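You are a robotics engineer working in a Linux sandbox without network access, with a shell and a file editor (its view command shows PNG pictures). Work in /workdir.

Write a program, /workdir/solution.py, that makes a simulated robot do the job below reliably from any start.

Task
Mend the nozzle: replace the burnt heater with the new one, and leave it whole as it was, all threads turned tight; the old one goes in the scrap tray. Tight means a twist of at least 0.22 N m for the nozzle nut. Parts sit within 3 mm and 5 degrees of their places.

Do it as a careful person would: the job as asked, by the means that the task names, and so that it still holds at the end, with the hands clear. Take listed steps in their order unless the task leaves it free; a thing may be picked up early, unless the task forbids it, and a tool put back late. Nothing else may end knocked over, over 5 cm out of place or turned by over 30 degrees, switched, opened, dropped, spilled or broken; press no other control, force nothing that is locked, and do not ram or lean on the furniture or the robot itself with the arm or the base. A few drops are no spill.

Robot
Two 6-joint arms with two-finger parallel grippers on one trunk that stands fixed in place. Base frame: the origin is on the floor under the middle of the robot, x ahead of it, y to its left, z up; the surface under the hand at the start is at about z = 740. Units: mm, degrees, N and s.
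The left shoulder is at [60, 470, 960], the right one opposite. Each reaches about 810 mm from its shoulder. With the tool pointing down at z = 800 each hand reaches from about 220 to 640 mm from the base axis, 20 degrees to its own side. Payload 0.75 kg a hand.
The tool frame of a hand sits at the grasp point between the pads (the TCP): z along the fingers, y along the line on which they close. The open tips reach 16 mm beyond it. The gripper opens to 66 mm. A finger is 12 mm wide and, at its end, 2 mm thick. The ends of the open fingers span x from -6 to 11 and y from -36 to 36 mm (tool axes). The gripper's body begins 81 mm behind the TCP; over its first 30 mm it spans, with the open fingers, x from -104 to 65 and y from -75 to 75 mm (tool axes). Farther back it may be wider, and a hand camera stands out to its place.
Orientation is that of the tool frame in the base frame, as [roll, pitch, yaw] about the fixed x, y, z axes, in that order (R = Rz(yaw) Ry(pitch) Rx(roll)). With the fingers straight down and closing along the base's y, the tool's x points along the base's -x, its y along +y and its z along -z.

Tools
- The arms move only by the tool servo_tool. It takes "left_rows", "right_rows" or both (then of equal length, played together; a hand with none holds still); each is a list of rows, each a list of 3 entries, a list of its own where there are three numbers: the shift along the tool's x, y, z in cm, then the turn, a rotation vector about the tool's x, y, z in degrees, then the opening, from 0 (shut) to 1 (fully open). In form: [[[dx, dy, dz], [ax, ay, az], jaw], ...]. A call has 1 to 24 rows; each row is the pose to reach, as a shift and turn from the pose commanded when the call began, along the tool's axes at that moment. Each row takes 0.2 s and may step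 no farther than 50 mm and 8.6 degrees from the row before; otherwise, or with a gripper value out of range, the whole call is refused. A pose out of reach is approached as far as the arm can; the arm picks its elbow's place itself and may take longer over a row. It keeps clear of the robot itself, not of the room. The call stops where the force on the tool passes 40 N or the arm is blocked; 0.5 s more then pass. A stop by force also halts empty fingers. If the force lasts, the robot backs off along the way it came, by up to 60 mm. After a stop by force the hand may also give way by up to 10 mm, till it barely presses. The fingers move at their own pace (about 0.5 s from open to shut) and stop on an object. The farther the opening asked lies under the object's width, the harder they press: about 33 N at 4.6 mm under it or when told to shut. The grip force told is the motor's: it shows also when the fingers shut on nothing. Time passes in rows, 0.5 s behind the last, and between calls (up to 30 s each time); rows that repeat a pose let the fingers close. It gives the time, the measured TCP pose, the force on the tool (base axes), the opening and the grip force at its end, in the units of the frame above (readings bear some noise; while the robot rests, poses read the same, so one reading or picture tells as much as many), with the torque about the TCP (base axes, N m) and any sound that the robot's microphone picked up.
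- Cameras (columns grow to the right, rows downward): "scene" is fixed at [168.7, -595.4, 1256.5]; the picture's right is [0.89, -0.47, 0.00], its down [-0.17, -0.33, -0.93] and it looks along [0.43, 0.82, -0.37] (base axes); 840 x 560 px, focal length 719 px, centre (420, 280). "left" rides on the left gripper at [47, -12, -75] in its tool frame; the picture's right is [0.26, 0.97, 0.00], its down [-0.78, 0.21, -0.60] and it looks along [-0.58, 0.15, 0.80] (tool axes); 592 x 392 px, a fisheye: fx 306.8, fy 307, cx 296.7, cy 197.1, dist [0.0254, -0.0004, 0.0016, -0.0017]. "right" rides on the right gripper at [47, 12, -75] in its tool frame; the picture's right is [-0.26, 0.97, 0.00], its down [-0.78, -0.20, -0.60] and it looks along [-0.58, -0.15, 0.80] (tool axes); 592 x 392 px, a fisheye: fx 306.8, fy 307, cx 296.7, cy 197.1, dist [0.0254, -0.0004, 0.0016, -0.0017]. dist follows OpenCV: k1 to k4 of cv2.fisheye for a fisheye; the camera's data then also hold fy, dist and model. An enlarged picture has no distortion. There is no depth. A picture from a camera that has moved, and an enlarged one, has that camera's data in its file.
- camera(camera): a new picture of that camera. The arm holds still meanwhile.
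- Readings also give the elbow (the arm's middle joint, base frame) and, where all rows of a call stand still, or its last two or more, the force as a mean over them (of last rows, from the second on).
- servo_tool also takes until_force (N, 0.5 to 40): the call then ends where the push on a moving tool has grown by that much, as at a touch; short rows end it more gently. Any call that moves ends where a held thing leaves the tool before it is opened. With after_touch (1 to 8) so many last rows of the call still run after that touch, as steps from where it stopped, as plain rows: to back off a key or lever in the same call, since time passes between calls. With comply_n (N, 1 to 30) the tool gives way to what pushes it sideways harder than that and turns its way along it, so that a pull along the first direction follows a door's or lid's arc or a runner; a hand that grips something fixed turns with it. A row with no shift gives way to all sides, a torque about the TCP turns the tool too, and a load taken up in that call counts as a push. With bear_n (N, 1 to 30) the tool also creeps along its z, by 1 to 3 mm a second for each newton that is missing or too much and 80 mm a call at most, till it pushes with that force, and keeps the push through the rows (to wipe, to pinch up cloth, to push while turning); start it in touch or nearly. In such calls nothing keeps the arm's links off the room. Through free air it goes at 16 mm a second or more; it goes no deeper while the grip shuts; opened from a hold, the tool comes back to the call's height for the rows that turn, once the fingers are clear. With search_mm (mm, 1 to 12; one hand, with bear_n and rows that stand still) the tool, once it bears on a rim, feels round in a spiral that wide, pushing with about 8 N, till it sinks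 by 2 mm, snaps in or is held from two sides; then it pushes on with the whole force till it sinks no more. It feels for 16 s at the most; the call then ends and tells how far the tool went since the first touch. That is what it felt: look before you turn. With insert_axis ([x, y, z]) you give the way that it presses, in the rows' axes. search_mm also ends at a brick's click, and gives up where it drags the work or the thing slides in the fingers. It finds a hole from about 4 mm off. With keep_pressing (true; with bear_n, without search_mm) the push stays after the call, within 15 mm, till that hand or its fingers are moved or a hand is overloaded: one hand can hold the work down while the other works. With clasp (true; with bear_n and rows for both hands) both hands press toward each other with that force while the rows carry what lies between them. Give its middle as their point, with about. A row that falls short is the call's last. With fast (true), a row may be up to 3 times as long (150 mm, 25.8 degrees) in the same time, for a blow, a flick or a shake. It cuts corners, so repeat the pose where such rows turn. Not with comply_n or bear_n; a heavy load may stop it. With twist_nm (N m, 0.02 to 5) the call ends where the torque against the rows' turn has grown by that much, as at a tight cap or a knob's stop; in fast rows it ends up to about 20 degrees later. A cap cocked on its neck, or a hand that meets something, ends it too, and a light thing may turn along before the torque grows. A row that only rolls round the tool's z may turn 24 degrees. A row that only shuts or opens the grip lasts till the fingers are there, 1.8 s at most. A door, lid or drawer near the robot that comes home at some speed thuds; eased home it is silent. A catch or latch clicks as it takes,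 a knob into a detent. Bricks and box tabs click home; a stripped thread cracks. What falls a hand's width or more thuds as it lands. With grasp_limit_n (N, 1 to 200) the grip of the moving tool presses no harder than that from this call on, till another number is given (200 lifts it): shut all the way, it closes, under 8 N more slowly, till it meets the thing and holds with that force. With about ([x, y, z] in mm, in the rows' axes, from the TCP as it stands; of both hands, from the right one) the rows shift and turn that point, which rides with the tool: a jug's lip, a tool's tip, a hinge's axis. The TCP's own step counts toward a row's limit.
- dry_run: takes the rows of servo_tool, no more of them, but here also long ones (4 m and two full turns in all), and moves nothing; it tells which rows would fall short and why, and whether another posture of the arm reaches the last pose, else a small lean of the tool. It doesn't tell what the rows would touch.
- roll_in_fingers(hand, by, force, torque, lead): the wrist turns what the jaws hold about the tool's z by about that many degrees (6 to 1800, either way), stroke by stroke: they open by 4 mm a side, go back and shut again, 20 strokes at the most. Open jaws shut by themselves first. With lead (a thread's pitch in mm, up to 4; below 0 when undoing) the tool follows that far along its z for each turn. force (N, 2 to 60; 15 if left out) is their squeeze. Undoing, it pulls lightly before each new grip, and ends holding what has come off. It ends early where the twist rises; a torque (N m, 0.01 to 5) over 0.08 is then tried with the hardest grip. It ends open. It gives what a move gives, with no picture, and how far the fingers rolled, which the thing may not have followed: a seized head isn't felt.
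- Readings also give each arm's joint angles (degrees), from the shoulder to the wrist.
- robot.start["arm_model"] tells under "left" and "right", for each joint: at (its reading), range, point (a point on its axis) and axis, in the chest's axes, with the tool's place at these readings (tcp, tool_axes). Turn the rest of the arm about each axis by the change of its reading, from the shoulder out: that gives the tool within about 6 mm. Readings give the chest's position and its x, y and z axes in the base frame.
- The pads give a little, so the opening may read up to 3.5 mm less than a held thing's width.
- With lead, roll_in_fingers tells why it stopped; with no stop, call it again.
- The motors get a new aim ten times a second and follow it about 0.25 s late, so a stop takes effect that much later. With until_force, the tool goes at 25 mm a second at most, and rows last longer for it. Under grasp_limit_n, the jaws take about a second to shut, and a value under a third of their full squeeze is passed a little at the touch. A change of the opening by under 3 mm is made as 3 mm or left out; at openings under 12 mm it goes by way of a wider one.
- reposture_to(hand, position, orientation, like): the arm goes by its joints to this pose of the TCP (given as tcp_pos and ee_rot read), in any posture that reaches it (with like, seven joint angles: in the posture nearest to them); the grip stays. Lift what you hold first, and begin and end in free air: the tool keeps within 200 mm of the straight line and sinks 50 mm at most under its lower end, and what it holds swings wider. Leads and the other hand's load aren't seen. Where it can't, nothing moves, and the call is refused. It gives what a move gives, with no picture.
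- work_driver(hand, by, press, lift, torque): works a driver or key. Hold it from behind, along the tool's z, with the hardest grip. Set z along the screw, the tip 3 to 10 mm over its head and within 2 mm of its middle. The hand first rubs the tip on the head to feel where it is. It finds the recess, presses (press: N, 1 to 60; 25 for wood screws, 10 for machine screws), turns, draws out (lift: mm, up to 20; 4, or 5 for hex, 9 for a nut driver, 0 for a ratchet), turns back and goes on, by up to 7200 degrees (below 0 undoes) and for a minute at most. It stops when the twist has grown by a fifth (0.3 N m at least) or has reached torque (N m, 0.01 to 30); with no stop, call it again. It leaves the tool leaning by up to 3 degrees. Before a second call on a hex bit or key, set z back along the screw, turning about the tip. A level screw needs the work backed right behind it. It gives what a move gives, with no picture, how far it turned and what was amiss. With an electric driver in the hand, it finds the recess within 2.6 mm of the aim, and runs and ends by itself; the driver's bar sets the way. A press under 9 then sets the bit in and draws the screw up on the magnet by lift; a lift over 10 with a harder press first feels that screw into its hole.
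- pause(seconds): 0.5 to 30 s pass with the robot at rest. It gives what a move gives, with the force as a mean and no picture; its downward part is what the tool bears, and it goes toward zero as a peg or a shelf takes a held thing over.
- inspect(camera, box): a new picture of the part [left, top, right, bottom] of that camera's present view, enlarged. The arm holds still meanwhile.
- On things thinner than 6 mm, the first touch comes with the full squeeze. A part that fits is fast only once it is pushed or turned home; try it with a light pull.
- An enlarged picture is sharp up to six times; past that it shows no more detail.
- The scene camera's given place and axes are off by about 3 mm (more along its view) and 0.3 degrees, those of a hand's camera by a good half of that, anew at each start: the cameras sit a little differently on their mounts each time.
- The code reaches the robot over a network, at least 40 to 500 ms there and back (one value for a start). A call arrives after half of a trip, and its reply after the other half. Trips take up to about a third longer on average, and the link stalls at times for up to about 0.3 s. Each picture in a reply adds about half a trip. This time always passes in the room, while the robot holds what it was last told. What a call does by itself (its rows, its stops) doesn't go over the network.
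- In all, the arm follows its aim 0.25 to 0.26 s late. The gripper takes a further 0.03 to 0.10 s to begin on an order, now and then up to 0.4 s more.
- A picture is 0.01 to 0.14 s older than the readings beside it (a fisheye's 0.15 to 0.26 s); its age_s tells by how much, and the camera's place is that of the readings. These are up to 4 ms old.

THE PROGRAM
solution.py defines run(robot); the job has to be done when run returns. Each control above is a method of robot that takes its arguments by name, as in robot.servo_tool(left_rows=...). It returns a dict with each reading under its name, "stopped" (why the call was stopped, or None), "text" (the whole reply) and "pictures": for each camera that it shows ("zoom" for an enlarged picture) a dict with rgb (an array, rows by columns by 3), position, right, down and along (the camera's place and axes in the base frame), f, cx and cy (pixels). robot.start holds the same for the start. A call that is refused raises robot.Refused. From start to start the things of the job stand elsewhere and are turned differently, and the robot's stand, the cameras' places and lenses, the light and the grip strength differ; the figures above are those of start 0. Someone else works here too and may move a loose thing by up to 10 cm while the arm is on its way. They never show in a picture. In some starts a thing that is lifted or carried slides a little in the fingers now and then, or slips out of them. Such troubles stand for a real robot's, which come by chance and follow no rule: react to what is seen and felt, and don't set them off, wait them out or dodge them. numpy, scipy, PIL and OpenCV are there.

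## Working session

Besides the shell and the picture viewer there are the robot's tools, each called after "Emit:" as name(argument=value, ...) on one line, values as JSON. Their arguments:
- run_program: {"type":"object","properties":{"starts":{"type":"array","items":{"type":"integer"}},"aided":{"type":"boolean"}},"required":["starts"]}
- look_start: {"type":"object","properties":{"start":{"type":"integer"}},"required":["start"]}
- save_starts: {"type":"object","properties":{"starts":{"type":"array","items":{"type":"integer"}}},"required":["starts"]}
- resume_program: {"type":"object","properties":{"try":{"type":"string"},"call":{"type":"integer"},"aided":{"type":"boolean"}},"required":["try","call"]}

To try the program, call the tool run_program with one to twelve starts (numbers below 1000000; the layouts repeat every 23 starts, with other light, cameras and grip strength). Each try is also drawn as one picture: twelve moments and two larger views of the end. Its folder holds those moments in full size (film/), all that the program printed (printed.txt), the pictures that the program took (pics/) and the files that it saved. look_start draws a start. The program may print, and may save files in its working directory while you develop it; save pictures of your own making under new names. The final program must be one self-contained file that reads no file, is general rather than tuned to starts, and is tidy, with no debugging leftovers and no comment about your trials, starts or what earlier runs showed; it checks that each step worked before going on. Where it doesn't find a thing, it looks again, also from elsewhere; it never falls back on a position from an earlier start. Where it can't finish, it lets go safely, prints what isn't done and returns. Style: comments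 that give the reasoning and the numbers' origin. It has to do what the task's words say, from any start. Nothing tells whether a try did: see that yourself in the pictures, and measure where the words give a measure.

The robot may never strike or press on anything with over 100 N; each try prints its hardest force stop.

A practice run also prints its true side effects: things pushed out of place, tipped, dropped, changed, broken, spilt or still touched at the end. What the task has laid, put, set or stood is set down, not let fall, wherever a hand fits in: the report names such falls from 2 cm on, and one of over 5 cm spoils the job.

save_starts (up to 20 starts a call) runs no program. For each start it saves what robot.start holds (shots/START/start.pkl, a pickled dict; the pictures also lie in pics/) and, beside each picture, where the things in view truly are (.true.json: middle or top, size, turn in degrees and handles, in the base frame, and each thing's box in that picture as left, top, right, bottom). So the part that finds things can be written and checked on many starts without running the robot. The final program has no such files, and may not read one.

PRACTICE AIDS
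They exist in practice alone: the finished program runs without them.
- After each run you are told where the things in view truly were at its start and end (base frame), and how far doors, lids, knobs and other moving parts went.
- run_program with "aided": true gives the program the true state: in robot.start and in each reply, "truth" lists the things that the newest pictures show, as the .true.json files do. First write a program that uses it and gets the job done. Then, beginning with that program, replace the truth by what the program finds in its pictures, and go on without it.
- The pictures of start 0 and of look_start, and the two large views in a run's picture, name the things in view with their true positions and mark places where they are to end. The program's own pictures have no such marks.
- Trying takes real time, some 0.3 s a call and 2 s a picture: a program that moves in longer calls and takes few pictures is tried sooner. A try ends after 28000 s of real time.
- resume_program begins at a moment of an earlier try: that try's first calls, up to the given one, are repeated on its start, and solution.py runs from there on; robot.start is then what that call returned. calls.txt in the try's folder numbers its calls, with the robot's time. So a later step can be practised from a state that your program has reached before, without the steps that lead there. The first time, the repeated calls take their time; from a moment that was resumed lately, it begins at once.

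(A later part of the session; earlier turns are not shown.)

```bash
cd /workdir && cat src/c_arm.py src/d_job.py
```

```text
# ---------------------------------------------------------------- arm

UPPER, FORE, HAND = 305.8, 300.0, 200.0  # link lengths from the arm model; HAND is wrist to TCP
REACH = 588.0  # shoulder to wrist; the robot stops following a little beyond this
# Joint ranges (waist, shoulder, elbow, forearm roll, wrist pitch, wrist roll) with some margin;
# the wrist pitch also keeps clear of the stretched wrist and of the hand meeting the forearm.
RANGE = np.array([[-120, -45, 20, -100, 15, -165], [120, 79, 150, 100, 106, 165]])
# Command minus reading for a joint that is falling (first row) or rising: friction and weight.
# The shoulder's 2.2 degrees are 20 mm at the hand.
LAG = np.array([[-0.1, -1.6, -0.35, -0.16, -0.3, -0.1], [0.14, 0.5, 0.4, 0.12, 0.15, 0.2]])
STILL = np.array([0.02, 0.07, 0.04, 0.05, 0.05, 0.2])  # joint steps too small to be worth making
DOWN = np.diag([-1.0, 1.0, -1.0])  # fingers down, camera on the -x side
FULL_OPENING = 66.0


def hand_turn(heading, tilt):
    """Fingers down, then leaning by `tilt` toward the compass heading; the camera is behind them."""
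    return turn(Z, heading) @ DOWN @ turn(Y, -tilt)


def finger_hulls(opening):
    """Both fingers in the tool frame, as wedges traced from the hand camera's pictures."""
    sections = ((17, -3, 9, 4), (-45, -12, 28, 26), (-62, -14, 34, 32))  # z, x from, x to, thickness
    return [np.array([(x, side * (opening / 2 + y), z) for z, low, high, thick in sections
                      for x in (low, high) for y in (0, thick)], float) for side in (1, -1)]


# The gripper's body as the description gives it, the camera, and the way up to the wrist.
HAND_HULL = np.array([(x, y, z) for x in np.linspace(-104, 65, 8) for y in np.linspace(-75, 75, 7) for z in (-81, -111)]
                     + [(47 + x, y, -70) for x in (-20, 20) for y in (-32, 0, 32)]
                     + [(x, y, z) for x in (-55, 0, 55) for y in (-45, 0, 45) for z in (-140, -170, -200, -230)], float)


def eased(count):
    """Shares of a way for `count` rows, starting and ending gently."""
    return (1 - np.cos(np.pi * np.arange(1, count + 1) / count)) / 2


def row_count(a, b, pace):
    """Rows for an eased move whose fastest row goes `pace` mm or a sixth as many degrees."""
    return max(1, int(np.ceil(1.57 * max(np.linalg.norm(b.p - a.p), 6 * np.linalg.norm(rotvec(b.R @ a.R.T))) / pace)))


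class Arm:
    """One arm with its gripper and camera.

    reading is the pose that the motors report, pose the true one as last calibrated, and
    command the pose last asked for, from which the robot counts the rows of a call.
    """

    def __init__(self, robot, side):
        self.robot, self.side = robot, side
        self.shoulder = np.add(robot.start["chest position"], robot.start["arm_model"][side]["point"][1])
        self.error = Pose(np.zeros(3))  # true against read pose, in axes that turn with the waist
        self.calibrated = False
        self.jaw, self.held = 1.0, None
        self.note(robot.start)
        self.command = self.reading
        self.lens = Camera(robot.start["pictures"][side]).moved(self.reading.inverse())

    def note(self, reply):
        rotation = Rotation.from_euler("xyz", reply[self.side + "_ee_rot"], degrees=True)
        self.reading = Pose(reply[self.side + "_tcp_pos"], rotation.as_matrix())
        self.opening = reply[self.side + "_opening"]
        self.twist = self.reading.axis @ reply[self.side + "_torque"]

    # Geometry

    def joints(self, pose):
        wrist = pose.p - HAND * pose.axis - self.shoulder
        bend = np.arccos(np.clip((wrist @ wrist - UPPER ** 2 - FORE ** 2) / (2 * UPPER * FORE), -1, 1))
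        lean = (np.arctan2(np.hypot(wrist[0], wrist[1]), wrist[2])
                - np.arctan2(FORE * np.sin(bend), UPPER + FORE * np.cos(bend)))
        m = (turn(Z, bearing(wrist)) @ turn(Y, np.degrees(lean + bend))).T @ pose.R
        return np.r_[bearing(wrist), np.degrees([lean, bend, np.arctan2(m[1, 2], m[0, 2]), np.arccos(m[2, 2]),
                                                 np.arctan2(m[2, 1], -m[2, 0])])]

    def pose_at(self, joints):
        pose = Pose(self.shoulder)
        for angle, axis, length in zip(joints, (Z, Y, Y, Z, Y, Z), (0, UPPER, FORE, 0, HAND, 0)):
            pose = pose @ Pose(np.zeros(3), turn(axis, angle)) @ Pose(length * Z)
        return pose

    def heading(self, point):
        return bearing(point - self.shoulder)

    def as_true(self, pose):
        waist = turn(Z, self.heading(pose.p))
        return Pose(pose.p + waist @ self.error.p, waist @ self.error.R @ waist.T @ pose.R)

    def as_read(self, pose):
        waist = turn(Z, self.heading(pose.p - turn(Z, self.heading(pose.p)) @ self.error.p))
        return Pose(pose.p - waist @ self.error.p, waist @ self.error.R.T @ waist.T @ pose.R)

    @property
    def pose(self):
        return self.as_true(self.reading)

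    def correct(self, motion):
        """Take it that the hand truly is where this motion brings its supposed pose."""
        true, waist = motion @ self.pose, turn(Z, self.heading(self.reading.p))
        self.error = Pose(waist.T @ (true.p - self.reading.p), waist.T @ true.R @ self.reading.R.T @ waist)
        self.calibrated = True

    def stretch(self, pose):
        return np.linalg.norm(pose.p - HAND * pose.axis - self.shoulder)

    def reaches(self, pose):
        read = self.as_read(pose)
        joints = self.joints(read)
        return self.stretch(read) < REACH and (RANGE[0] < joints).all() and (joints < RANGE[1]).all()

    def aim(self, pose):
        """Joint angles for a true pose; beyond its reach the hand leans outward as far as it must."""
        read = self.as_read(pose)
        across = turn(Z, self.heading(read.p)) @ -Y
        for _ in range(200):
            if self.stretch(read) < REACH:
                return self.joints(read)
            read = read.turned(turn(across, 0.2), read.p)
        raise Trouble("a pose is out of reach")

    def fingers(self):
        return [self.pose(hull) for hull in finger_hulls(self.opening)]

    def load(self):
        """The held part where it is in the room."""
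        return Body(self.held.shape, self.pose @ self.held.pose)

    def holds(self):
        """Whether the opening fits the held part.  The pads give, so it reads about 1 mm under the width."""
        return self.held is not None and abs(self.opening - (2 * self.held.shape.radius - 1)) < 2.5

    # Motion

    def call(self, rows, end, **options):
        """Play rows that end at the command `end`; returns why they were stopped, if they were."""
        try:
            reply = self.robot.servo_tool(**{self.side + "_rows": rows}, **options)
        except self.robot.Refused as refusal:
            raise Trouble(f"the {self.side} arm refused a move: {refusal}") from refusal
        self.note(reply)
        self.command = end
        if reply["stopped"]:  # the robot has put its command back to about where the hand got
            self.command = self.reading
        return reply["stopped"]

    def send(self, commands):
        steps = [self.command]
        for pose in commands:  # no row may go over 50 mm or 8.6 degrees
            last, count = steps[-1], row_count(steps[-1], pose, 75)
            steps += [last.towards(pose, (k + 1) / count) for k in range(count)]
        for first in range(1, len(steps), 24):
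            part = steps[first:first + 24]
            shifts = [self.command.inverse() @ pose for pose in part]
            stopped = self.call([[(s.p / 10).tolist(), rotvec(s.R).tolist(), self.jaw] for s in shifts], part[-1])
            if stopped:
                raise Trouble(f"the {self.side} arm was stopped: {stopped}")

    def lags(self, joints):
        """The farther out the wrist is, the more the shoulder has to lift and the more the arm sags."""
        out = np.sin(np.radians([joints[1], joints[1] + joints[2]])) @ [UPPER, FORE]
        lag = LAG + np.interp(out, [460, 530], [0, 1]) * np.array([0, -0.5, 0.42, 0, -0.3, 0])
        lag[0, 1] += np.interp(out, [300, 400, 520], [0.5, 0, -0.55])
        return lag

    def follow(self, aims):
        """Run through joint angles, each joint led by the lag that belongs to its direction."""
        at = self.joints(self.reading)
        lag, commands = self.joints(self.command) - at, []
        for aim in aims:
            moving = np.abs(aim - at) > STILL
            lag = np.where(moving, np.where(aim > at, *self.lags(aim)[::-1]), lag)
            if not commands:  # take up the friction first, so that all joints start together
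                commands.append(at + lag)
            at = np.where(moving, aim, at)
            commands.append(at + lag)
        self.send([self.pose_at(joints) for joints in commands + commands[-1:]])

    def line(self, start, goal, pace):
        return [self.aim(start.towards(goal, share)) for share in eased(row_count(start, goal, pace))]

    def move(self, *goals, pace=18.0):
        """Go through true poses in straight lines."""
        self.follow([aim for a, b in zip((self.pose, *goals), goals) for aim in self.line(a, b, pace)])

    def settle(self, goal, within):
        """Come down on a pose till the hand is within so many millimetres of it sideways.

        Most of a miss is chance, so the hand mainly tries again; only what the tries have
        in common is offset, soonest in height.  The waist alone can be nudged reliably.
        """
        waist, misses, trim = turn(Z, self.heading(goal.p)), [], np.zeros(3)
        for _ in range(7):
            miss = waist.T @ (goal.p - self.pose.p)
            if abs(miss[2]) < 2 and np.hypot(miss[0], miss[1]) < within:
                return
            if abs(miss[2]) < 2 and abs(miss[0]) < 0.8 * within:
                self.move(self.pose.shifted(miss[1] * waist @ Y))
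                continue
            aim = goal.shifted(waist @ trim)
            self.move(*([aim] if miss[2] < -8 else [aim.shifted(10 * Z), aim]), pace=8)
            misses.append(waist.T @ (aim.p - self.pose.p))
            trim = np.sum(misses, axis=0) / (len(misses) + np.array([2, 2, 0.5]))

    def press(self, goal, depth):
        """Lower the hand to `depth` mm under a pose; how far above that pose it was held up.

        The soft arm pushes with about 0.8 N for each millimetre that it falls short.
        """
        self.move(goal.shifted(-depth * Z), pace=6)
        return self.pose.p[2] - goal.p[2]

    def relax(self):
        """Put the command in the middle of the friction, where the hand pushes on nothing."""
        at = self.joints(self.reading)
        self.send([self.pose_at(at + self.lags(at).mean(0))])

    def set_jaw(self, opening, **options):
        self.jaw = min(1.0, opening / FULL_OPENING)
        self.call([[[0, 0, 0], [0, 0, 0], self.jaw]] * 2, self.command, **options)

    def roll(self, degrees, advance=0.0, pace=23.5, **options):
        """Turn the wrist alone, clockwise as seen from behind, and advance along the fingers.

        Returns why it was stopped, if it was.
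        """
        count = int(np.ceil(abs(degrees) / pace))
        for first in range(0, count, 24):
            shares = np.arange(1, min(24, count - first) + 1) / count
            rows = [[[0, 0, advance / 10 * share], [0, 0, degrees * share], self.jaw] for share in shares]
            end = self.command @ Pose(advance * shares[-1] * Z, turn(Z, degrees * shares[-1]))
            stopped = self.call(rows, end, **options)
            if stopped:
                return stopped
        return None

    # Pictures

    def view(self, points=None, margin=0.0):
        """A picture by the hand's camera, enlarged to these points if any, with the fingers masked."""
        if points is None:
            picture = self.robot.camera(camera=self.side)["pictures"][self.side]
        else:
            box = self.lens.moved(self.pose).box(points, margin)
            picture = self.robot.inspect(camera=self.side, box=box)["pictures"]["zoom"]
        view = View(picture)
        self.reading = view.pose @ self.lens.pose.inverse()  # the joints may have crept since the last reply
        return view.moved(self.pose @ self.reading.inverse()).masked(self.fingers())


# ---------------------------------------------------------------- the bench

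LIKELY, SURE = 0.3, 0.48  # support for a closer look, and to trust a fit; right fits get 0.55 to 0.85
WHOLE = 0.6  # share of a loose part's outline that has to be in view
RESTING = ((20, 20, 0.3), (0.05, 0.05, 10))  # leeway of a thing that rests on the table
SEAT = {OLD_HEATER: RING_TOP, NEW_HEATER: RING_TOP, COVER: RING_TOP, NUT: NUT_FREE}
POST_TILT = 15  # lean of the hand at the post: enough for reach, little enough to see the base


def standing(shape, point):
    return Body(shape, Pose([point[0], point[1], TABLE]))


def lying(shape, point, direction):
    """A part on its side, its top toward a compass direction."""
    body = standing(shape, point).turned(turn(Z, direction) @ turn(Y, 90))
    return body.shifted((shape.radius - shape.height / 2) * Z)


def postures(shape, point):
    """The outlines that a thing at rest on the table can have."""
    if shape.round:
        return [standing(shape, point)] + [lying(shape, point, a) for a in range(0, 180, 15)]
    return [standing(shape, point).turned(turn(Z, a)) for a in range(0, 180, 15)]


def is_upright(body):
    return body.pose.axis[2] > 0.95


def spread(a, b):
    """Distance of two points seen from above."""
    return np.linalg.norm((a - b)[:2])


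class Bench:
    """What is known of the things on the table, and the ways to look at them and move among them."""

    def __init__(self, robot):
        self.robot = robot
        self.arms = [Arm(robot, "left"), Arm(robot, "right")]
        self.arm = None  # the one at work; the other rests
        self.scene_lens, self.scene_error = Camera(robot.start["pictures"]["scene"]), Pose(np.zeros(3))
        self.base = None  # pose of the nozzle's plate
        self.stack = {COVER: RING_TOP, OLD_HEATER: RING_TOP, NUT: NUT_SEAT}
        self.loose = {}
        self.last_place = {}  # where a hand last had or saw a thing
        self.rounds = 0  # of searching

    @property
    def nozzle(self):
        hidden = HEATERS if COVER in self.stack else ()
        return Body(nozzle_shape({s: z for s, z in self.stack.items() if s not in hidden}), self.base)

    def on_post(self, shape, height):
        return Body(shape, Pose(self.base(height * Z)))

    def bodies(self, but=()):
        return ([self.nozzle] if self.base else []) + [b for s, b in self.loose.items() if s not in but]

    def nearest_arm(self, point):
        return min(self.arms, key=lambda arm: spread(arm.shoulder, point))

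    # Moving

    def clearance(self, tool):
        """How near the hand at this pose, with its load, comes to the table and the known things."""
        hulls = [HAND_HULL, *finger_hulls(FULL_OPENING)] + ([self.arm.held.points()] if self.arm.held else [])
        points = tool(np.concatenate(hulls))
        return min([points[:, 2].min() - TABLE] + [body.distance(points).min() for body in self.bodies()])

    def travel(self, goal):
        """Go up, across by the joints and down, as high as the things on the way ask for.

        Longer ways are high enough for a load to clear unknown things as tall as the parts.
        """
        arm, start = self.arm, self.arm.pose
        if row_count(start, goal, 30) < 3:
            return arm.move(goal)
        lowest = TABLE + (140 if spread(start.p, goal.p) > 150 else 0)
        for height in np.clip(max(start.p[2], goal.p[2]), lowest, TABLE + 250) + np.arange(0, 260, 20):
            up, over = (pose.shifted(max(0, height - pose.p[2]) * Z) for pose in (start, goal))
            first, last = arm.aim(up), arm.aim(over)
            count = max(row_count(up, over, 30), int(np.abs(last - first).max() / 4))
            across = [first + share * (last - first) for share in eased(count)]
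            if all(self.clearance(arm.as_true(arm.pose_at(joints))) > 22 for joints in across):
                return arm.follow(arm.line(start, up, 30) + across + arm.line(over, goal, 30))
        raise Trouble("there is no free way for the hand")

    def rest(self):
        """Draw the hand back and up, clear of the work, the other arm and the scene camera's view."""
        heading = -62 * np.sign(self.arm.shoulder[1])
        self.travel(Pose(self.arm.shoulder + turn(Z, heading) @ [300, 0, 120], hand_turn(heading, 0)))

    def use(self, arm):
        if arm is not self.arm:
            self.rest()
            self.arm = arm
        if self.base and not arm.calibrated:
            self.view_nozzle()

    def stand_off(self, point, short, height, tilt):
        """Bring the hand to a look-out short of a point.  The farther it must stay, the more it leans."""
        heading, away = self.arm.heading(point), spread(point, self.arm.shoulder)
        radius = np.clip(away - short, 260, 500)
        tilt = np.clip(tilt + np.degrees(np.arctan2(away - short - radius, height + 150)), -10, 25)
        place = self.arm.shoulder + turn(Z, heading) @ X * radius
        self.travel(Pose([*place[:2], TABLE + height], hand_turn(heading, tilt)))

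    # Looking

    def scene(self, points=None, margin=0.0):
        """A picture by the scene camera, enlarged to these points if any."""
        if points is None:
            picture = self.robot.camera(camera="scene")["pictures"]["scene"]
        else:
            box = self.scene_lens.moved(self.scene_error).box(points, margin)
            picture = self.robot.inspect(camera="scene", box=box)["pictures"]["zoom"]
        return View(picture).moved(self.scene_error)

    def outlooks(self, around=None):
        """Bring one camera after another to bear on the table; yields the way to take its pictures.

        Each round begins a little elsewhere, so that what misled or hid behind a finger once doesn't again.
        """
        self.rounds += 1
        near = [] if around is None else [around + 70 * turn(Z, 50 * self.rounds + a) @ X for a in (0, 120, 240)]
        for place in near + [None] + [MIDDLE + [x, y, 0] for y in (120, -120, 400, -400) for x in (-80, 150)]:
            if place is None:
                self.rest()
                yield self.scene
            else:
                if spread(place, self.arm.shoulder) > 680:
                    self.use(self.nearest_arm(place))
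                self.stand_off(place, 60, 300, -10)
                yield self.arm.view

    def sight(self, look, body, slack, leeway, variants=()):
        """Fit a body that is within `slack` mm of its supposed place, in an enlarged picture."""
        view = look(body.points(), slack + 6)
        away = np.linalg.norm(body.middle - view.pose.p)
        nearer = [other for other in self.loose.values()
                  if other.shape not in (body.shape, TRAY) and np.linalg.norm(other.middle - view.pose.p) < away]
        if self.arm.held:
            nearer.append(self.arm.load())
        view = view.masked([hull for other in nearer for hull in other.hulls(1.5)])
        spacing = np.clip(slack / 6, 1.5, 4)
        guesses = sweep(view, [body, *variants], slack, spacing, 3 + len(variants) // 4)
        return view, *best_fit(view, guesses, spacing, leeway, WHOLE if body.shape.round else 0.3)

    def examine(self, look, body, slack):
        """Fit a loose thing; a cover or nut also the other way round, which its openings and groove tell."""
        leeway = ((20, 20, 3), (2, 2, 10))
        turned = [body.turned(turn(Z, a)) for a in (-8, 8) if body.shape is TRAY or not is_upright(body)]
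        view, seen, support = self.sight(look, body, slack, leeway, turned + [body.shifted(z * Z) for z in (-8, 8)])
        if seen and body.shape in (COVER, NUT):
            other, rating = best_fit(view, [seen.flipped()], 1.5, leeway, WHOLE)
            if rating > support:
                seen, support = other, rating
        return seen, support

    def find_nozzle(self):
        """The round stem is found first, whatever the plate's turn; then the plate."""
        whole = nozzle_shape({COVER: RING_TOP, NUT: NUT_SEAT})
        for look in self.outlooks():
            view = look()
            stems = sweep(view, [standing(Shape("stem", whole.solids[2:]), MIDDLE)], 450, 5)
            guesses = [best for stem in stems for best in shortlist(
                view, [Body(whole, stem.pose).turned(turn(Z, a)) for a in range(-90, 90, 10)], grid(8, 4), 4, 1)]
            seen, support = best_fit(view, guesses, 3, RESTING if look == self.scene else (20, 6))
            if support > SURE:
                return Pose([*seen.pose.p[:2], TABLE], turn(Z, bearing(seen.pose.R @ X)))
        raise Trouble("the nozzle was not found")

    def search(self, look, shape):
        """Look for a loose thing: each patch of its size and colour is enlarged, and the best fit must be sure."""
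        known = [hull for body in self.bodies([shape, TRAY]) for hull in body.hulls(1.5)[body.shape.name == "nozzle":]]
        view, finds = look().masked(known), []
        for place in view.patches(shape):
            if not view.masked([hull for seen, support in finds if support > SURE for hull in seen.hulls(4)]).shows(view.project(place)):
                continue
            first, *others = postures(shape, place)
            slack = max(0.1 * np.linalg.norm(place - view.pose.p), 0.6 * shape.radius)
            _, rough, support = self.sight(lambda *box: look(*box).masked(known), first, slack, RESTING, others)
            if support > LIKELY:
                finds.append(self.examine(look, rough, 8))
        seen, support = max(finds, key=lambda find: find[1], default=(None, 0.0))
        if support > (SURE if shape.round else LIKELY):
            self.loose[shape] = seen
        return shape in self.loose

    def find_on_post(self, shape, low, high):
        """Enter a part in the stack if it shows on the post with its foot between these heights."""
        part = self.on_post(shape, low)
        view = self.arm.view(np.r_[part.points(), self.on_post(shape, high).points()], 6)
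        guesses = shortlist(view, [part.shifted(z * Z) for z in np.arange(0, high - low + 1, 1.5)], grid(1.5, 1.5), 1.5, 4)
        seen, support = best_fit(view, guesses, 1.5, ((0.3, 0.3, 10), 0.3))
        self.stack.pop(shape, None)
        if support > SURE - 0.06:  # the post fills the opening, so fewer edges match
            self.stack[shape] = seen.pose.p[2] - TABLE
        note("on post", shape.name, self.stack.get(shape))
        return shape in self.stack

    def locate(self, shape):
        """Where a thing is; a missing one is searched for."""
        if shape not in self.stack and shape not in self.loose:
            last = self.last_place.get(shape)
            if last is not None and spread(last, self.base.p) < 60:
                self.view_nozzle()
                self.find_on_post(shape, SEAT[shape] - 6, COLLAR_TOP + 2)
            if shape not in self.stack and not any(self.search(look, shape) for look in self.outlooks(last)):
                raise Missing(f"the {shape.name} was not found")
        return self.on_post(shape, self.stack[shape]) if shape in self.stack else self.loose[shape]

    def view_nozzle(self):
        self.stand_off(self.base.p, 75, 215, POST_TILT)
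        self.calibrate()

    def calibrate(self, close=False):
        """Look at the nozzle and put any difference down to the arm's readings.

        close: the hand has moved little since the last look, so only its position is corrected.
        """
        arm, nozzle = self.arm, self.nozzle
        tries = [(4, (3, 0.05))] * close + [(6, (5, 0.5)), (16, (20, 2))] * arm.calibrated + [(55, (20, 8))]
        for slack, leeway in tries:
            variants = [nozzle.shifted(z * Z).turned(turn(Z, a)) for z in (-14, 0, 14) for a in (-4, 0, 4) if slack > 20]
            _, seen, support = self.sight(arm.view, nozzle, slack, leeway, variants)
            if support > LIKELY and slack > 20:  # a first rough fit is followed by a sharper picture
                _, seen, support = self.sight(arm.view, seen, 6, leeway)
            if support > SURE:
                return arm.correct(nozzle.pose @ seen.pose.inverse())
        raise Trouble("the hand's camera does not show the nozzle as it should be")

    def measure_load(self):
        """See how the part sits in the fingers: it may have slid along the pads or swung between them."""
        arm = self.arm
        load, tool = arm.load(), arm.pose
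        if not arm.holds():
            raise Trouble(f"the fingers are {arm.opening:.0f} mm apart and don't hold the {load.shape.name}")
        for reach, swings in ((15, range(-12, 13, 3)), (30, range(-45, 46, 3))):
            view = arm.view(load.points(), reach - 4)
            swung = [Body(load.shape, load.pose.turned(turn(tool.R @ Y, a), tool.p)) for a in swings]
            slides = grid(reach, reach / 12, tool.R @ X, tool.axis)
            # The camera's mount is up to 2 mm off, so even a centred part can show to one side.
            guesses = [guess for y in (-1.6, 0, 1.6) for guess in shortlist(view, swung, slides + y * tool.R @ Y, reach / 12, 2)]
            seen, support = best_fit(view, [load] + guesses, 1.2, (5, 5))
            if support > SURE:
                arm.held = Body(load.shape, arm.pose.inverse() @ seen.pose)
                return
        raise Trouble(f"the {load.shape.name} does not show in the fingers as it should")

    def spots(self, shape, middle):
        """Bare places on the table round a point, the handiest first.  The fingers hide some, so it may take several looks."""
        def cost(place):  # near its shoulder an arm works with a stretched wrist and lands less surely
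            return spread(place, middle) + 2 * max(0, 400 - spread(place, self.nearest_arm(place).shoulder))

        places = middle + grid(200, 25)
        room = np.min([body.distance(places + 5 * Z) for body in self.bodies([shape])], axis=0)
        unseen, bare = sorted(places[room > 70], key=cost), []
        for _ in range(4):
            if unseen and len(bare) < 15:
                self.stand_off(unseen[0], 60, 300, -10)
                view = self.arm.view().masked(self.arm.load().hulls(3) if self.arm.held else [])
                bare += [place for place in unseen if view.is_bare(place, 42)]
                unseen = [place for place in unseen[1:] if not view.shows(view.project(place + grid(30, 30))).all()]
        return sorted({tuple(place): place for place in bare}.values(), key=cost)
```

```bash
cd /workdir && cat src/e_steps.py
```

```text
# ---------------------------------------------------------------- moving the parts

GRIP_HEIGHT = {NUT: 21.0, COVER: 43.0, NEW_HEATER: 40.0, OLD_HEATER: 40.0}  # the tips reach 17 mm lower
APPROACH = 75.0  # from this far back along the fingers the camera sees all of a part
OVER_TIP = TIP_TOP + 14
CLEARANCE = 10.0
MARGINS = (CLEARANCE, 2.0, -9.0)  # where there is no such room, the fingers may come closer, at last even touch
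# Heights of its foot at which a part meets a wider step of the nozzle.  The cover's second one
# is where its narrow top, 64 mm over its foot, meets the thread.
NARROWS = {NEW_HEATER: (THREAD_TOP, POST_TOP), COVER: (RING_TOP + NEW_HEATER.height, THREAD_TOP - 64),
           NUT: (COLLAR_TOP, THREAD_TOP)}
# Offsets (outward, sideways) for tries at such a step.  Pressing drives the hand outward, so inward comes first.
PECKS = ((-0.2, 0), (-0.9, 0), (-0.2, 1), (-0.2, -1), (0.8, 0), (-1.8, 0), (-1, 1.6), (-1, -1.6), (1, 1.4), (1, -1.4))


def backed(tool, distance=APPROACH):
    return tool.shifted(-distance * tool.axis)


def across(heading):
    """The level line on which the fingers close when the hand faces a compass heading."""
    return turn(Z, heading) @ Y


def tool_for(body, held, line):
    """The tool pose that puts a held part at a body's place, with the fingers closing about along a line."""
    axis = body.pose.axis
    level = swing(held.pose.axis, axis)
    now, wanted = np.cross(level @ Y, axis), np.cross(line, axis)
    level = turn(axis, np.degrees(np.arctan2(np.cross(now, wanted) @ axis, now @ wanted))) @ level
    return Pose(body.pose.p - level @ held.pose.p, level)


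def gripped(shape, tilt):
    """A standing part in the tool frame, as a hand that leans by `tilt` takes it."""
    return Body(shape, Pose(GRIP_HEIGHT[shape] * Z, hand_turn(0, tilt)).inverse())


def grips(body, steepest):
    """Ways to take a part, the best first.

    The gripper's body lets the hand lean by about 50 degrees near the table.  So a grip at about
    45 degrees to a part's axis can set a lying one up or lay an upturned one down, and a grip
    across the axis can turn a lying one round.  These grips use the fingers' ends, to clear the table.
    """
    shape = body.shape
    if is_upright(body):
        return [gripped(shape, tilt) for tilt in [*range(POST_TILT, steepest + 1, 10), 0, -15] if steepest > POST_TILT or tilt > 0]
    tilts = (-42, 50, 90, -90, 70, -70, 110, -110) * bool(body.pose.axis[2] > -0.7) + (-132, 140, 130)
    return [Body(shape, backed(Pose(shape.height * (0.5 + 0.15 * np.cos(np.radians(tilt))) * Z, hand_turn(0, tilt)), 10).inverse())
            for tilt in tilts]


def open_for(shape):
    return 2 * shape.radius + 22


Carry = collections.namedtuple("Carry", "arm body grip line goal")


class Handling(Bench):
    """Taking, carrying and putting down the round parts."""

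    # Planning

    @property
    def yard(self):
        """Where parts are put down meanwhile: between the nozzle and its arm."""
        return self.base.p - 150 * turn(Z, self.nearest_arm(self.base.p).heading(self.base.p)) @ X

    def is_on_post(self, body):
        return spread(body.middle, self.base.p) < 8

    def is_in_tray(self, body):
        return TRAY in self.loose and (np.abs(self.loose[TRAY].pose.inverse()(body.middle)[:2]) < TRAY.solids[0].half - 10).all()

    def rise(self, body):
        """How far a part goes straight up from its place before it is free."""
        return TABLE + OVER_TIP - body.pose.p[2] if self.is_on_post(body) else 45

    def has_room(self, tool, body, margin):
        """Whether the hand keeps clear; the fingers may enter what the part stands on or in."""
        fingers, hand = tool(np.concatenate(finger_hulls(open_for(body.shape)))), tool(HAND_HULL)
        for other in self.bodies([body.shape]):
            own = self.is_in_tray(body) if other.shape is TRAY else other.shape.name == "nozzle" and self.is_on_post(body)
            if other.distance(hand).min() < max(margin, 2) or (not own and other.distance(fingers).min() < margin):
                return False
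        under_part = body.points()[:, 2].min() - fingers[:, 2].min()
        return hand[:, 2].min() > TABLE + max(margin, 2) and under_part < 4.5 - margin / 2

    def line_for(self, arm, body, held, margin):
        """A line for the fingers to close on, so that the hand can hold a part at this place, come, go and lift it; or None."""
        axis = body.pose.axis
        if abs(axis[2]) < 0.7:  # a line that slopes by more would have the lower finger on the table
            lines = [turn(axis, spin) @ across(bearing(axis) + half) for spin in (0, 10, -10, 20, -20) for half in (0, 180)]
        else:
            turns = (0, 15, -15, 30, -30, 50, -50, 75, -75, 100, -100, 130, -130)
            lines = [across(arm.heading(body.middle) + a) for a in turns[:5 if self.is_on_post(body) else None]]
        for line in lines:
            tool = tool_for(body, held, line)
            poses = (tool, tool.shifted(self.rise(body) * Z), backed(tool))
            if all(map(arm.reaches, poses)) and all(self.has_room(pose, body, margin) for pose in poses):
                return line
        return None

    def plan(self, body, goals, margin=CLEARANCE, suits=lambda goal: True):
        """One carry to the first goal that suits and allows it, with the best grip; or None."""
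        if not goals or (self.is_on_post(goals[0]) and not is_upright(body)):
            return None
        ends = [body, body.flipped()] if body.shape in HEATERS and not is_upright(body) else [body]
        arms = [self.nearest_arm(self.base.p)] if self.is_on_post(goals[0]) else sorted(self.arms, key=lambda arm: arm is not self.arm)
        for grip in grips(body, POST_TILT if self.is_on_post(goals[0]) else 35 if self.is_on_post(body) else 55):
            for arm, start in itertools.product(arms, ends):
                line = self.line_for(arm, start, grip, margin)
                for goal in [] if line is None else goals:
                    if self.line_for(arm, goal, grip, CLEARANCE) is not None and suits(goal):
                        return Carry(arm, start, grip, line, goal)
        return None

    def next_carry(self, body, goals):
        """A carry to a goal, or else to a place and posture from which the goals are nearer."""
        direct = self.plan(body, goals)
        if direct:
            return direct
        shape, between_arms = body.shape, self.base.p * [1, 0.3, 1] - 130 * X
        spots = self.spots(shape, self.yard)[:40] + self.spots(shape, between_arms)[:40]
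        stood = [standing(shape, spot) for spot in spots]
        laid = [lying(shape, spot, a) for spot in spots[::4] for a in range(0, 360, 30) if not is_upright(body)]
        leads_to_goal = functools.cache(lambda place: self.plan(place, goals))
        leads_to_standing = functools.cache(lambda place: self.plan(place, stood[::4], CLEARANCE, leads_to_goal))
        for margin in MARGINS:
            carry = (self.plan(body, goals, margin) or self.plan(body, stood, margin, leads_to_goal)
                     or self.plan(body, laid, margin, leads_to_standing))
            if carry:
                return carry
        raise Trouble(f"the {shape.name} is out of reach")

    # Doing

    def confirm(self, body, slack):
        """A loose thing as the hand's camera shows it now."""
        self.loose.pop(body.shape, None)
        seen, support = self.examine(self.arm.view, body, slack)
        if support < (SURE if body.shape.round else LIKELY):
            raise Trouble(f"the {body.shape.name} is not where it was")
        self.loose[body.shape], self.last_place[body.shape] = seen, seen.middle
        if seen.pose.axis @ body.pose.axis < 0.9:
            raise Trouble(f"the {body.shape.name} lies another way round")
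        return seen

    def take(self, body, grip, line):
        arm, shape = self.arm, body.shape
        arm.jaw = 1.0
        self.travel(backed(tool_for(body, grip, line)))
        if self.is_on_post(body):
            self.calibrate()
        else:  # it may have been moved, so the last look comes just before the fingers pass its top
            body = self.confirm(body, 30)
            arm.jaw = open_for(shape) / FULL_OPENING
            arm.move(backed(tool_for(body, grip, line), 52))
            body = self.confirm(body, 8)
        arm.settle(tool_for(body, grip, line), 1.2)
        self.stack.pop(shape, None)
        self.loose.pop(shape, None)
        arm.held = Body(shape, arm.pose.inverse() @ body.pose)
        arm.set_jaw(0, grasp_limit_n=200)
        if not arm.holds():
            raise Trouble(f"the fingers closed to {arm.opening:.0f} mm and missed the {shape.name}")
        self.lift(self.rise(body))

    def lift(self, rise):
        """Go straight up, a short way first, so that a part that is still fast isn't tugged at."""
        arm, start = self.arm, self.arm.pose
        arm.move(start.shifted(16 * Z), pace=8)
        if arm.pose.p[2] < start.p[2] + 3:
            self.let_go()
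            raise Trouble("the part does not come up")
        arm.move(start.shifted(max(rise, 16) * Z), pace=14)
        self.measure_load()
        if self.is_on_post(arm.load()) and self.rise(arm.load()) > 8:  # it slid and is still round the tip
            arm.move(arm.pose.shifted(self.rise(arm.load()) * Z), pace=14)

    def let_go(self):
        """Open without a jerk and back off along the fingers; returns the part where it was left."""
        arm = self.arm
        arm.relax()
        left, arm.held = arm.load(), None
        self.last_place[left.shape] = left.middle
        arm.set_jaw(open_for(left.shape) - 4)
        arm.move(backed(arm.pose))
        arm.set_jaw(FULL_OPENING)
        return left

    def aim_at(self, goal):
        for margin in MARGINS:
            line = self.line_for(self.arm, goal, self.arm.held, margin)
            if line is not None:
                return line
        raise Trouble(f"as the {goal.shape.name} sits in the fingers, the hand can't bring it there")

    def stand(self, place):
        """Set the held part down by touch."""
        arm, line, into_tray = self.arm, self.aim_at(place), self.is_in_tray(place)
        self.travel(tool_for(place.shifted(55 * Z), arm.held, line))
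        self.measure_load()
        if into_tray:
            tray = self.loose[TRAY]
            place = place.shifted((self.confirm(tray, 25).middle - tray.middle) * [1, 1, 0])
        tool = tool_for(place, arm.held, line)
        arm.move(tool.shifted(45 * Z), tool.shifted(14 * Z), pace=10)
        if arm.pose.p[2] > tool.p[2] + 24:
            raise Trouble(f"something is in the way of the {place.shape.name}")
        if not any(arm.press(tool, depth) > 4 - depth for depth in (6, 12, 18, 24)):
            raise Trouble(f"the {place.shape.name} did not meet the table")
        self.confirm(place.shifted(self.let_go().middle - place.middle), 20)
        if into_tray:
            self.confirm(self.loose[TRAY], 25)

    def thread_on(self, seat):
        """Lower the held part over the post, with a fresh aim before each narrow place."""
        arm, shape, line = self.arm, seat.shape, self.aim_at(seat)

        def at(height, offset=(0, 0)):
            return tool_for(self.on_post(shape, height).shifted(offset[0] * np.cross(line, Z) + offset[1] * line), arm.held, line)

        self.travel(at(OVER_TIP + 4))
        self.measure_load()
        self.calibrate()
        arm.settle(at(TIP_TOP + 3), 1.5)
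        for level in NARROWS[shape]:
            for offset in PECKS:
                if abs(arm.load().pose.p[2] - TABLE - level - 5) > 3:
                    arm.move(at(level + 5), pace=8)
                self.measure_load()
                self.calibrate(close=True)
                arm.settle(at(level + 4, offset), 0.6)
                short = arm.press(at(level, offset), 9)
                note("peck", shape.name, level, offset, short, arm.load().pose.p - self.base.p)
                if short < -3:
                    break
            else:
                raise Trouble(f"the {shape.name} does not go over the post")
        if arm.pose.p[2] > at(SEAT[shape] + 16).p[2]:
            arm.move(at(SEAT[shape] + 10), pace=10)
        for depth in (7, 14):
            short = arm.press(at(SEAT[shape]), depth)
            note("seat", short)
            if short < 2.5:
                break
        self.let_go()
        self.stack[shape] = SEAT[shape]
        self.calibrate()
        self.find_on_post(shape, SEAT[shape] - 6, SEAT[shape] + 24)

    def parking(self, shape):
        return [standing(shape, spot) for spot in self.spots(shape, self.yard)[:15]]

    def recover(self):
        """Get the hand empty: after a mishap it may still hold a part, or have lost it."""
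        arm = self.arm
        if arm.holds():
            arm.relax()
            arm.move(arm.pose.shifted(max(0, self.rise(arm.load())) * Z), pace=10)
            shape = arm.held.shape
            places = [place for upright in self.parking(shape)
                      for place in [upright] + [lying(shape, upright.middle, a) for a in range(0, 360, 45)]]
            place = next((place for margin in MARGINS for place in places
                          if self.line_for(arm, place, arm.held, margin) is not None), None)
            if place is None:
                raise Trouble(f"there is no place to set the {shape.name} down")
            self.stand(place)
        elif arm.held:
            self.let_go()

    def bring(self, shape, places, arrived):
        """Carry a part, in as many stages as it takes, till it is seen to have arrived at one of its places."""
        for _ in range(14):
            try:
                self.recover()
                body = self.locate(shape)
                if arrived(body):
                    return
                carry = self.next_carry(body, places(shape))
                note("bring", shape.name, carry.arm.side, "tilt", angle_between(carry.grip.pose.axis, -Z), "from", body.middle, body.pose.axis, "to", carry.goal.middle, carry.goal.pose.axis)
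                self.use(carry.arm)
                self.take(carry.body, carry.grip, carry.line)
                if self.is_on_post(carry.goal):
                    self.thread_on(carry.goal)
                else:
                    self.stand(carry.goal)
            except Missing:
                raise
            except Trouble as trouble:
                print(f"Trying again, since {trouble}.")
                note("TROUBLE", trouble)
        raise Trouble(f"the {shape.name} could not be brought to its place")


# ---------------------------------------------------------------- the job

STROKE = 150.0  # the wrist rolls between minus and plus this
LEAD = PITCH * 2 * STROKE / 360
TURNING_HEIGHT = 23.0  # over the nut's foot; the tips then stay 6 mm clear of the wider cover
TIGHT, AIMED_TWIST = 0.22, 0.38
ROLL_FRICTION = 0.08  # the most that the wrist reads with nothing to turn


class Job(Handling):
    nut_shift = np.zeros(3)  # where the fingers feel the nut, against where the camera shows it

    def survey(self):
        for self.arm in sorted(self.arms, key=lambda arm: abs(arm.pose.p[1])):
            self.rest()
        self.base = self.find_nozzle()
        for shape in (TRAY, NEW_HEATER):
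            self.search(self.scene, shape)
        self.use(self.nearest_arm(self.base.p))
        # The arm knows its place better than the scene camera does, so the map is moved to suit it.
        shift = (self.arm.reading.p - self.arm.pose.p) * [1, 1, 0]
        self.base, self.scene_error = self.base.shifted(shift), Pose(shift)
        self.loose = {shape: body.shifted(shift) for shape, body in self.loose.items()}
        self.arm.correct(Pose(shift))
        for shape in (TRAY, NEW_HEATER):  # nothing is taken apart unless these are at hand
            self.last_place[shape] = self.locate(shape).middle

    def nut_tool(self, height):
        grip = Body(NUT, Pose(TURNING_HEIGHT * Z, DOWN).inverse())
        return tool_for(self.on_post(NUT, height).shifted(self.nut_shift), grip, across(self.arm.heading(self.base.p)))

    def feel_nut(self):
        """The shut fingers have drawn the soft arm to the nut's middle along their line; aim there from now on."""
        pose = self.arm.pose
        line = pose.R @ Y * [1, 1, 0]
        self.nut_shift = np.clip(self.nut_shift + 0.8 * line * (line @ (pose.p - self.base.p - self.nut_shift)), -6, 6)

    def nut_height(self):
        """Look at the nut from just above it; the hand is then ready to come down on it."""
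        self.use(self.nearest_arm(self.base.p))
        self.arm.jaw = 1.0
        self.travel(self.nut_tool(NUT_SEAT + 45))
        self.calibrate()
        if not self.find_on_post(NUT, NUT_SEAT - 4, NUT_FREE + 10):
            raise Trouble("the nut does not show on the nozzle")
        return self.stack[NUT]

    def wind_to(self, angle):
        self.arm.set_jaw(2 * NUT.radius + 14)
        self.arm.roll(angle - self.arm.joints(self.arm.command)[5])

    def grip_nut(self, height, angle):
        """Centre the hand on the nut with the wrist at this angle, and shut it."""
        arm = self.arm
        self.wind_to(angle)
        tool = self.nut_tool(height)
        arm.settle(tool @ Pose(np.zeros(3), turn(Z, angle - arm.aim(tool)[5])), 1.0)
        arm.set_jaw(0, grasp_limit_n=200)
        note("grip", arm.pose.p - self.base.p, arm.opening, self.nut_shift)
        if abs(arm.opening - (2 * NUT.radius - 1)) > 2.5:
            raise Trouble(f"the fingers closed to {arm.opening:.0f} mm, not on the nut")
        self.feel_nut()

    def leave_nut(self):
        self.arm.relax()
        self.wind_to(0)
        self.arm.move(self.nut_tool(NUT_SEAT + 45))

    def unscrew(self):
        """Undo the thread's length and a turn more, and see that the nut has come up by as much."""
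        for _ in range(4):
            height = self.nut_height()
            if height > NUT_FREE - 1.5:
                return
            try:
                self.arm.settle(self.nut_tool(height + 6), 1.5)
                self.calibrate(close=True)
                for stroke in range(round((THREAD_TURNS + 1) * PITCH / LEAD)):
                    self.grip_nut(min(height + stroke * LEAD, NUT_FREE), STROKE)
                    self.arm.roll(-2 * STROKE, -LEAD)
                    self.feel_nut()
                    note("stroke", stroke, self.arm.pose.p - self.base.p, self.arm.opening, self.arm.twist)
            except Trouble as trouble:
                print(f"Trying again, since {trouble}.")
                note("TROUBLE", trouble)
            self.leave_nut()
        raise Trouble("the nut did not come undone")

    def tighten(self):
        """Turn on in small steps; the greatest twist that the nut has borne."""
        arm, most = self.arm, 0.0
        for _ in range(14):
            arm.roll(1.5)
            note("tighten", arm.twist, arm.joints(arm.reading)[5], arm.joints(arm.command)[5], arm.pose.p - self.base.p, arm.opening)
            most = max(most, -arm.twist)
            if most > AIMED_TWIST:
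                break
        return most

    def screw(self):
        """Run the nut down till it resists, tighten it, and see that it is down on the cover."""
        arm, twist = self.arm, 0.0
        for _ in range(4):
            height = self.nut_height()
            if height < NUT_SEAT + 1.5 and twist > TIGHT + ROLL_FRICTION:
                return
            try:
                arm.settle(self.nut_tool(height + 6), 1.5)
                self.calibrate(close=True)
                for stroke in range(9):
                    self.grip_nut(max(height - stroke * LEAD, NUT_SEAT), -STROKE)
                    # At 40 degrees a second the wrist stops before the twist has grown much further.
                    stopped = arm.roll(2 * STROKE - 25, LEAD, pace=8, twist_nm=0.14)
                    self.feel_nut()
                    note("stroke", stroke, arm.pose.p - self.base.p, arm.opening, arm.twist, arm.joints(arm.reading)[5], stopped)
                    twist = self.tighten() if stopped or -arm.twist > 0.15 else 0.0
                    if twist > TIGHT + ROLL_FRICTION:
                        break
            except Trouble as trouble:
                print(f"Trying again, since {trouble}.")
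                note("TROUBLE", trouble)
            self.leave_nut()
        raise Trouble("the nut did not get tight")

    def take_off(self, shape):
        self.bring(shape, self.parking, lambda body: is_upright(body) and not self.is_on_post(body))

    def scrap(self):
        def places(shape):
            tray = self.locate(TRAY).pose
            return [standing(shape, tray(place)).shifted(4 * Z) for place in sorted(grid(1, 1, 16 * X, 32 * Y), key=np.linalg.norm)]

        self.bring(OLD_HEATER, places, lambda body: self.locate(TRAY) and self.is_in_tray(body))

    def fit(self, shape):
        self.bring(shape, lambda _: [self.on_post(shape, SEAT[shape])], lambda _: self.stack.get(shape, np.inf) < SEAT[shape] + 2.5)

    def steps(self):
        return [("find the things", self.survey),
                ("unscrew the nut", self.unscrew),
                ("take the nut off", lambda: self.take_off(NUT)),
                ("take the cover off", lambda: self.take_off(COVER)),
                ("put the burnt heater in the tray", self.scrap),
                ("fit the new heater", lambda: self.fit(NEW_HEATER)),
                ("fit the cover", lambda: self.fit(COVER)),
                ("put the nut on", lambda: self.fit(NUT)),
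                ("tighten the nut", self.screw)]


def run(robot):
    job = Job(robot)
    steps = job.steps()
    try:
        while steps:
            steps[0][1]()
            steps.pop(0)
        print("Done: the heater is replaced and the nut is tight.")
    except Trouble as trouble:
        print(f"Stopped, since {trouble}. Not done: {'; '.join(name for name, _ in steps)}.")
    for last_act in (job.recover, job.rest):
        try:
            last_act()
        except Trouble as trouble:
            print(f"While clearing the hand, {trouble}.")
```

```bash
cd /workdir && cat dev/hooks.py dev/l.sh dev/e9.py dev/e10.py; ls runs | tail -20
```

```text
# ---- development hooks
import sys, pickle, hashlib
from PIL import Image
np.set_printoptions(precision=2, suppress=True, linewidth=200)
_LOG = open('log.txt', 'w'); _S = dict(n=0, t=0.0, calls=0)
def _fmt(a): return ' '.join(f'{x:.2f}' if isinstance(x, (float, np.floating)) else str(x) for x in a)
def log(*a): _LOG.write(f"[{_S['t']:.0f}s #{_S['calls']}] " + _fmt(a) + '\n'); _LOG.flush()
def note(*a): log('NOTE', *a)
_best_fit = best_fit
def best_fit(view, guesses, slack, leeway, needed=0.3):
    body, support = _best_fit(view, guesses, slack, leeway, needed)
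    _S['n'] += 1; who = sys._getframe(1).f_code.co_name + '<' + sys._getframe(2).f_code.co_name
    im = draw(view, [body]); cv2.putText(im, f"{_S['n']} {who} {support:.2f}", (4, 18), 0, .6, (255, 255, 0), 2)
    Image.fromarray(im).save(f"f{_S['n']:03d}.jpg", quality=88)
    if body is not None: log(f"fit f{_S['n']:03d}", who, body.shape.name, float(support), body.pose.p, 'axis', np.degrees(body.pose.axis[:2]), 'share', float(visible_outline(view, body)[3]))
    if body is not None: pickle.dump(dict(md5=hashlib.md5(view.rgb.tobytes()).hexdigest(), pose=(view.pose.p, view.pose.R), blind=cv2.imencode('.png', view.blind)[1], shape=body.shape.name, solids=[vars(x) for x in body.shape.solids], guesses=[(g.pose.p, g.pose.R) for g in guesses], slack=slack, leeway=leeway, needed=needed, who=who, result=(body.pose.p, body.pose.R, support)), open(f"f{_S['n']:03d}.pkl", 'wb'))
    else: log(f"fit f{_S['n']:03d}", who, None)
    return body, support
_correct = Arm.correct
def correct(self, motion):
    a = self.pose; _correct(self, motion); w = turn(Z, -self.heading(a.p))
    log('  corrected by', w @ (self.pose.p - a.p), w @ rotvec(motion.R), 'error', self.error.p, rotvec(self.error.R))
Arm.correct = correct
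_follow = Arm.follow; _DATA = open('lag.txt', 'w')
def follow(self, aims):
    at = self.joints(self.reading); way = np.zeros(6)
    for aim in aims:
        mv = np.abs(aim - at) > STILL; way = np.where(mv, np.sign(aim - at), way); at = np.where(mv, aim, at)
    _follow(self, aims); g = self.pose_at(aims[-1]); w = turn(Z, -self.heading(g.p)); q = self.joints(self.reading)
    who = sys._getframe(2).f_code.co_name + '<' + sys._getframe(3).f_code.co_name
    log('  follow', who, len(aims), 'at', self.pose.p, 'miss', w @ (g.p - self.reading.p), 'way', way.astype(int), 'lag', self.joints(self.command) - q)
    print(who, self.side, self.held.shape.name.replace(' ', '_') if self.held else '-', len(aims), *np.round(np.r_[q, way, self.joints(self.command) - q, w @ (g.p - self.reading.p)], 3), file=_DATA, flush=True)
Arm.follow = follow
_ml = Bench.measure_load
def measure_load(self):
    arm = self.arm; a = arm.held; _ml(self); h = arm.held
    log('  held', h.pose(GRIP_HEIGHT[h.shape] * Z), 'axis', np.degrees(np.arcsin(h.pose.axis[:2])), 'was', a.pose(GRIP_HEIGHT[h.shape] * Z), np.degrees(np.arcsin(a.pose.axis[:2])), 'opening', arm.opening)
Bench.measure_load = measure_load
class _Spy:
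    def __init__(s, robot): s._r = robot
    def __getattr__(s, k):
        f = getattr(s._r, k)
        if k in ('start', 'Refused'): return f
        def g(**kw):
            r = f(**kw); _S['calls'] += 1; _S['t'] = r.get('clock', _S['t'])
            if r.get('stopped'): log('STOPPED', r['stopped'], [l for l in r['text'].split('\n') if 'force' in l or 'opening' in l or 'sound' in l or 'heard' in l])
            elif any(w in r.get('text', '') for w in ('sound', 'heard', 'thud', 'click', 'crack', 'short')): log('TEXT', [l for l in r['text'].split('\n') if any(w in l for w in ('sound', 'heard', 'thud', 'click', 'crack', 'short'))])
            return r
        return g
_run = run
def run(robot):
    _run(_Spy(robot)); log('END')
#!/bin/bash
# brief log
grep -v "  follow\|  corrected" $1/log.txt | grep -v "fit f.*calibrate\|fit f.*measure_load" | cut -c1-${2:-200}


def _drop(job, shape, k):
    """take a part and let it fall from the carrying height"""
    body = job.locate(shape); goals = job.parking(shape)[k % 5:]
    c = job.next_carry(body, goals); job.use(c.arm); job.take(c.body, c.grip, c.line)
    arm = job.arm; h = arm.heading(c.goal.middle)
    job.travel(Pose(c.goal.middle * [1, 1, 0] + [0, 0, TABLE + 205], hand_turn(h, 15 + 6 * (k % 3))))
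    note('DROPPING at', arm.load().middle)
    arm.jaw = 1.0
    try: arm.move(arm.pose.shifted(turn(Z, 70 * k + 20) @ [40, 0, 0]), pace=25)
    except Trouble: pass
    arm.opening = 0
def _run(robot):
    job = Job(robot); job.survey()
    def tell():
        r = robot.camera(camera='scene'); t = r['truth']; t = t['things'] if isinstance(t, dict) else t
        note('TRUTH', [(x['name'], x['centre'], x.get('tilt')) for x in t if x['name'] in ('new heater', 'cover tube', 'nozzle nut')])
    def cycle(shape, k):
        try:
            _drop(job, shape, k); job.take_off(shape); note('RECOVERED', shape.name); tell()
        except Trouble as t: note('FAILED', t); job.recover()
    cycle(NEW_HEATER, 0)
    job.unscrew()
    for k in (1, 2): cycle(NUT, k)
    for k in (3, 4): cycle(COVER, k)
    job.rest()


_run0 = _run
def _run(robot):
    """the whole job, then the breakaway twist of the nut"""
    global Job
    jobs = []; J = Job
    class Job(J):
        def __init__(s, r): J.__init__(s, r); jobs.append(s)
    _run0(robot); job = jobs[0]; arm = job.arm
    h = job.nut_height(); arm.settle(job.nut_tool(h + 6), 1.5); job.grip_nut(h, 60)
    out = []
    for k in range(26):
        arm.roll(-1.0); out.append(f'{arm.twist:.2f}')
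    print('breakaway', ' '.join(out))
    job.leave_nut(); job.rest()
013_start0
013_start14
013_start2
013_start5
014_start1
014_start10
014_start13
014_start14
014_start17
014_start3
014_start7
014_start8
015_start1
015_start10
015_start11
015_start4
015_start6
015_start7
015_start8
015_start9
```

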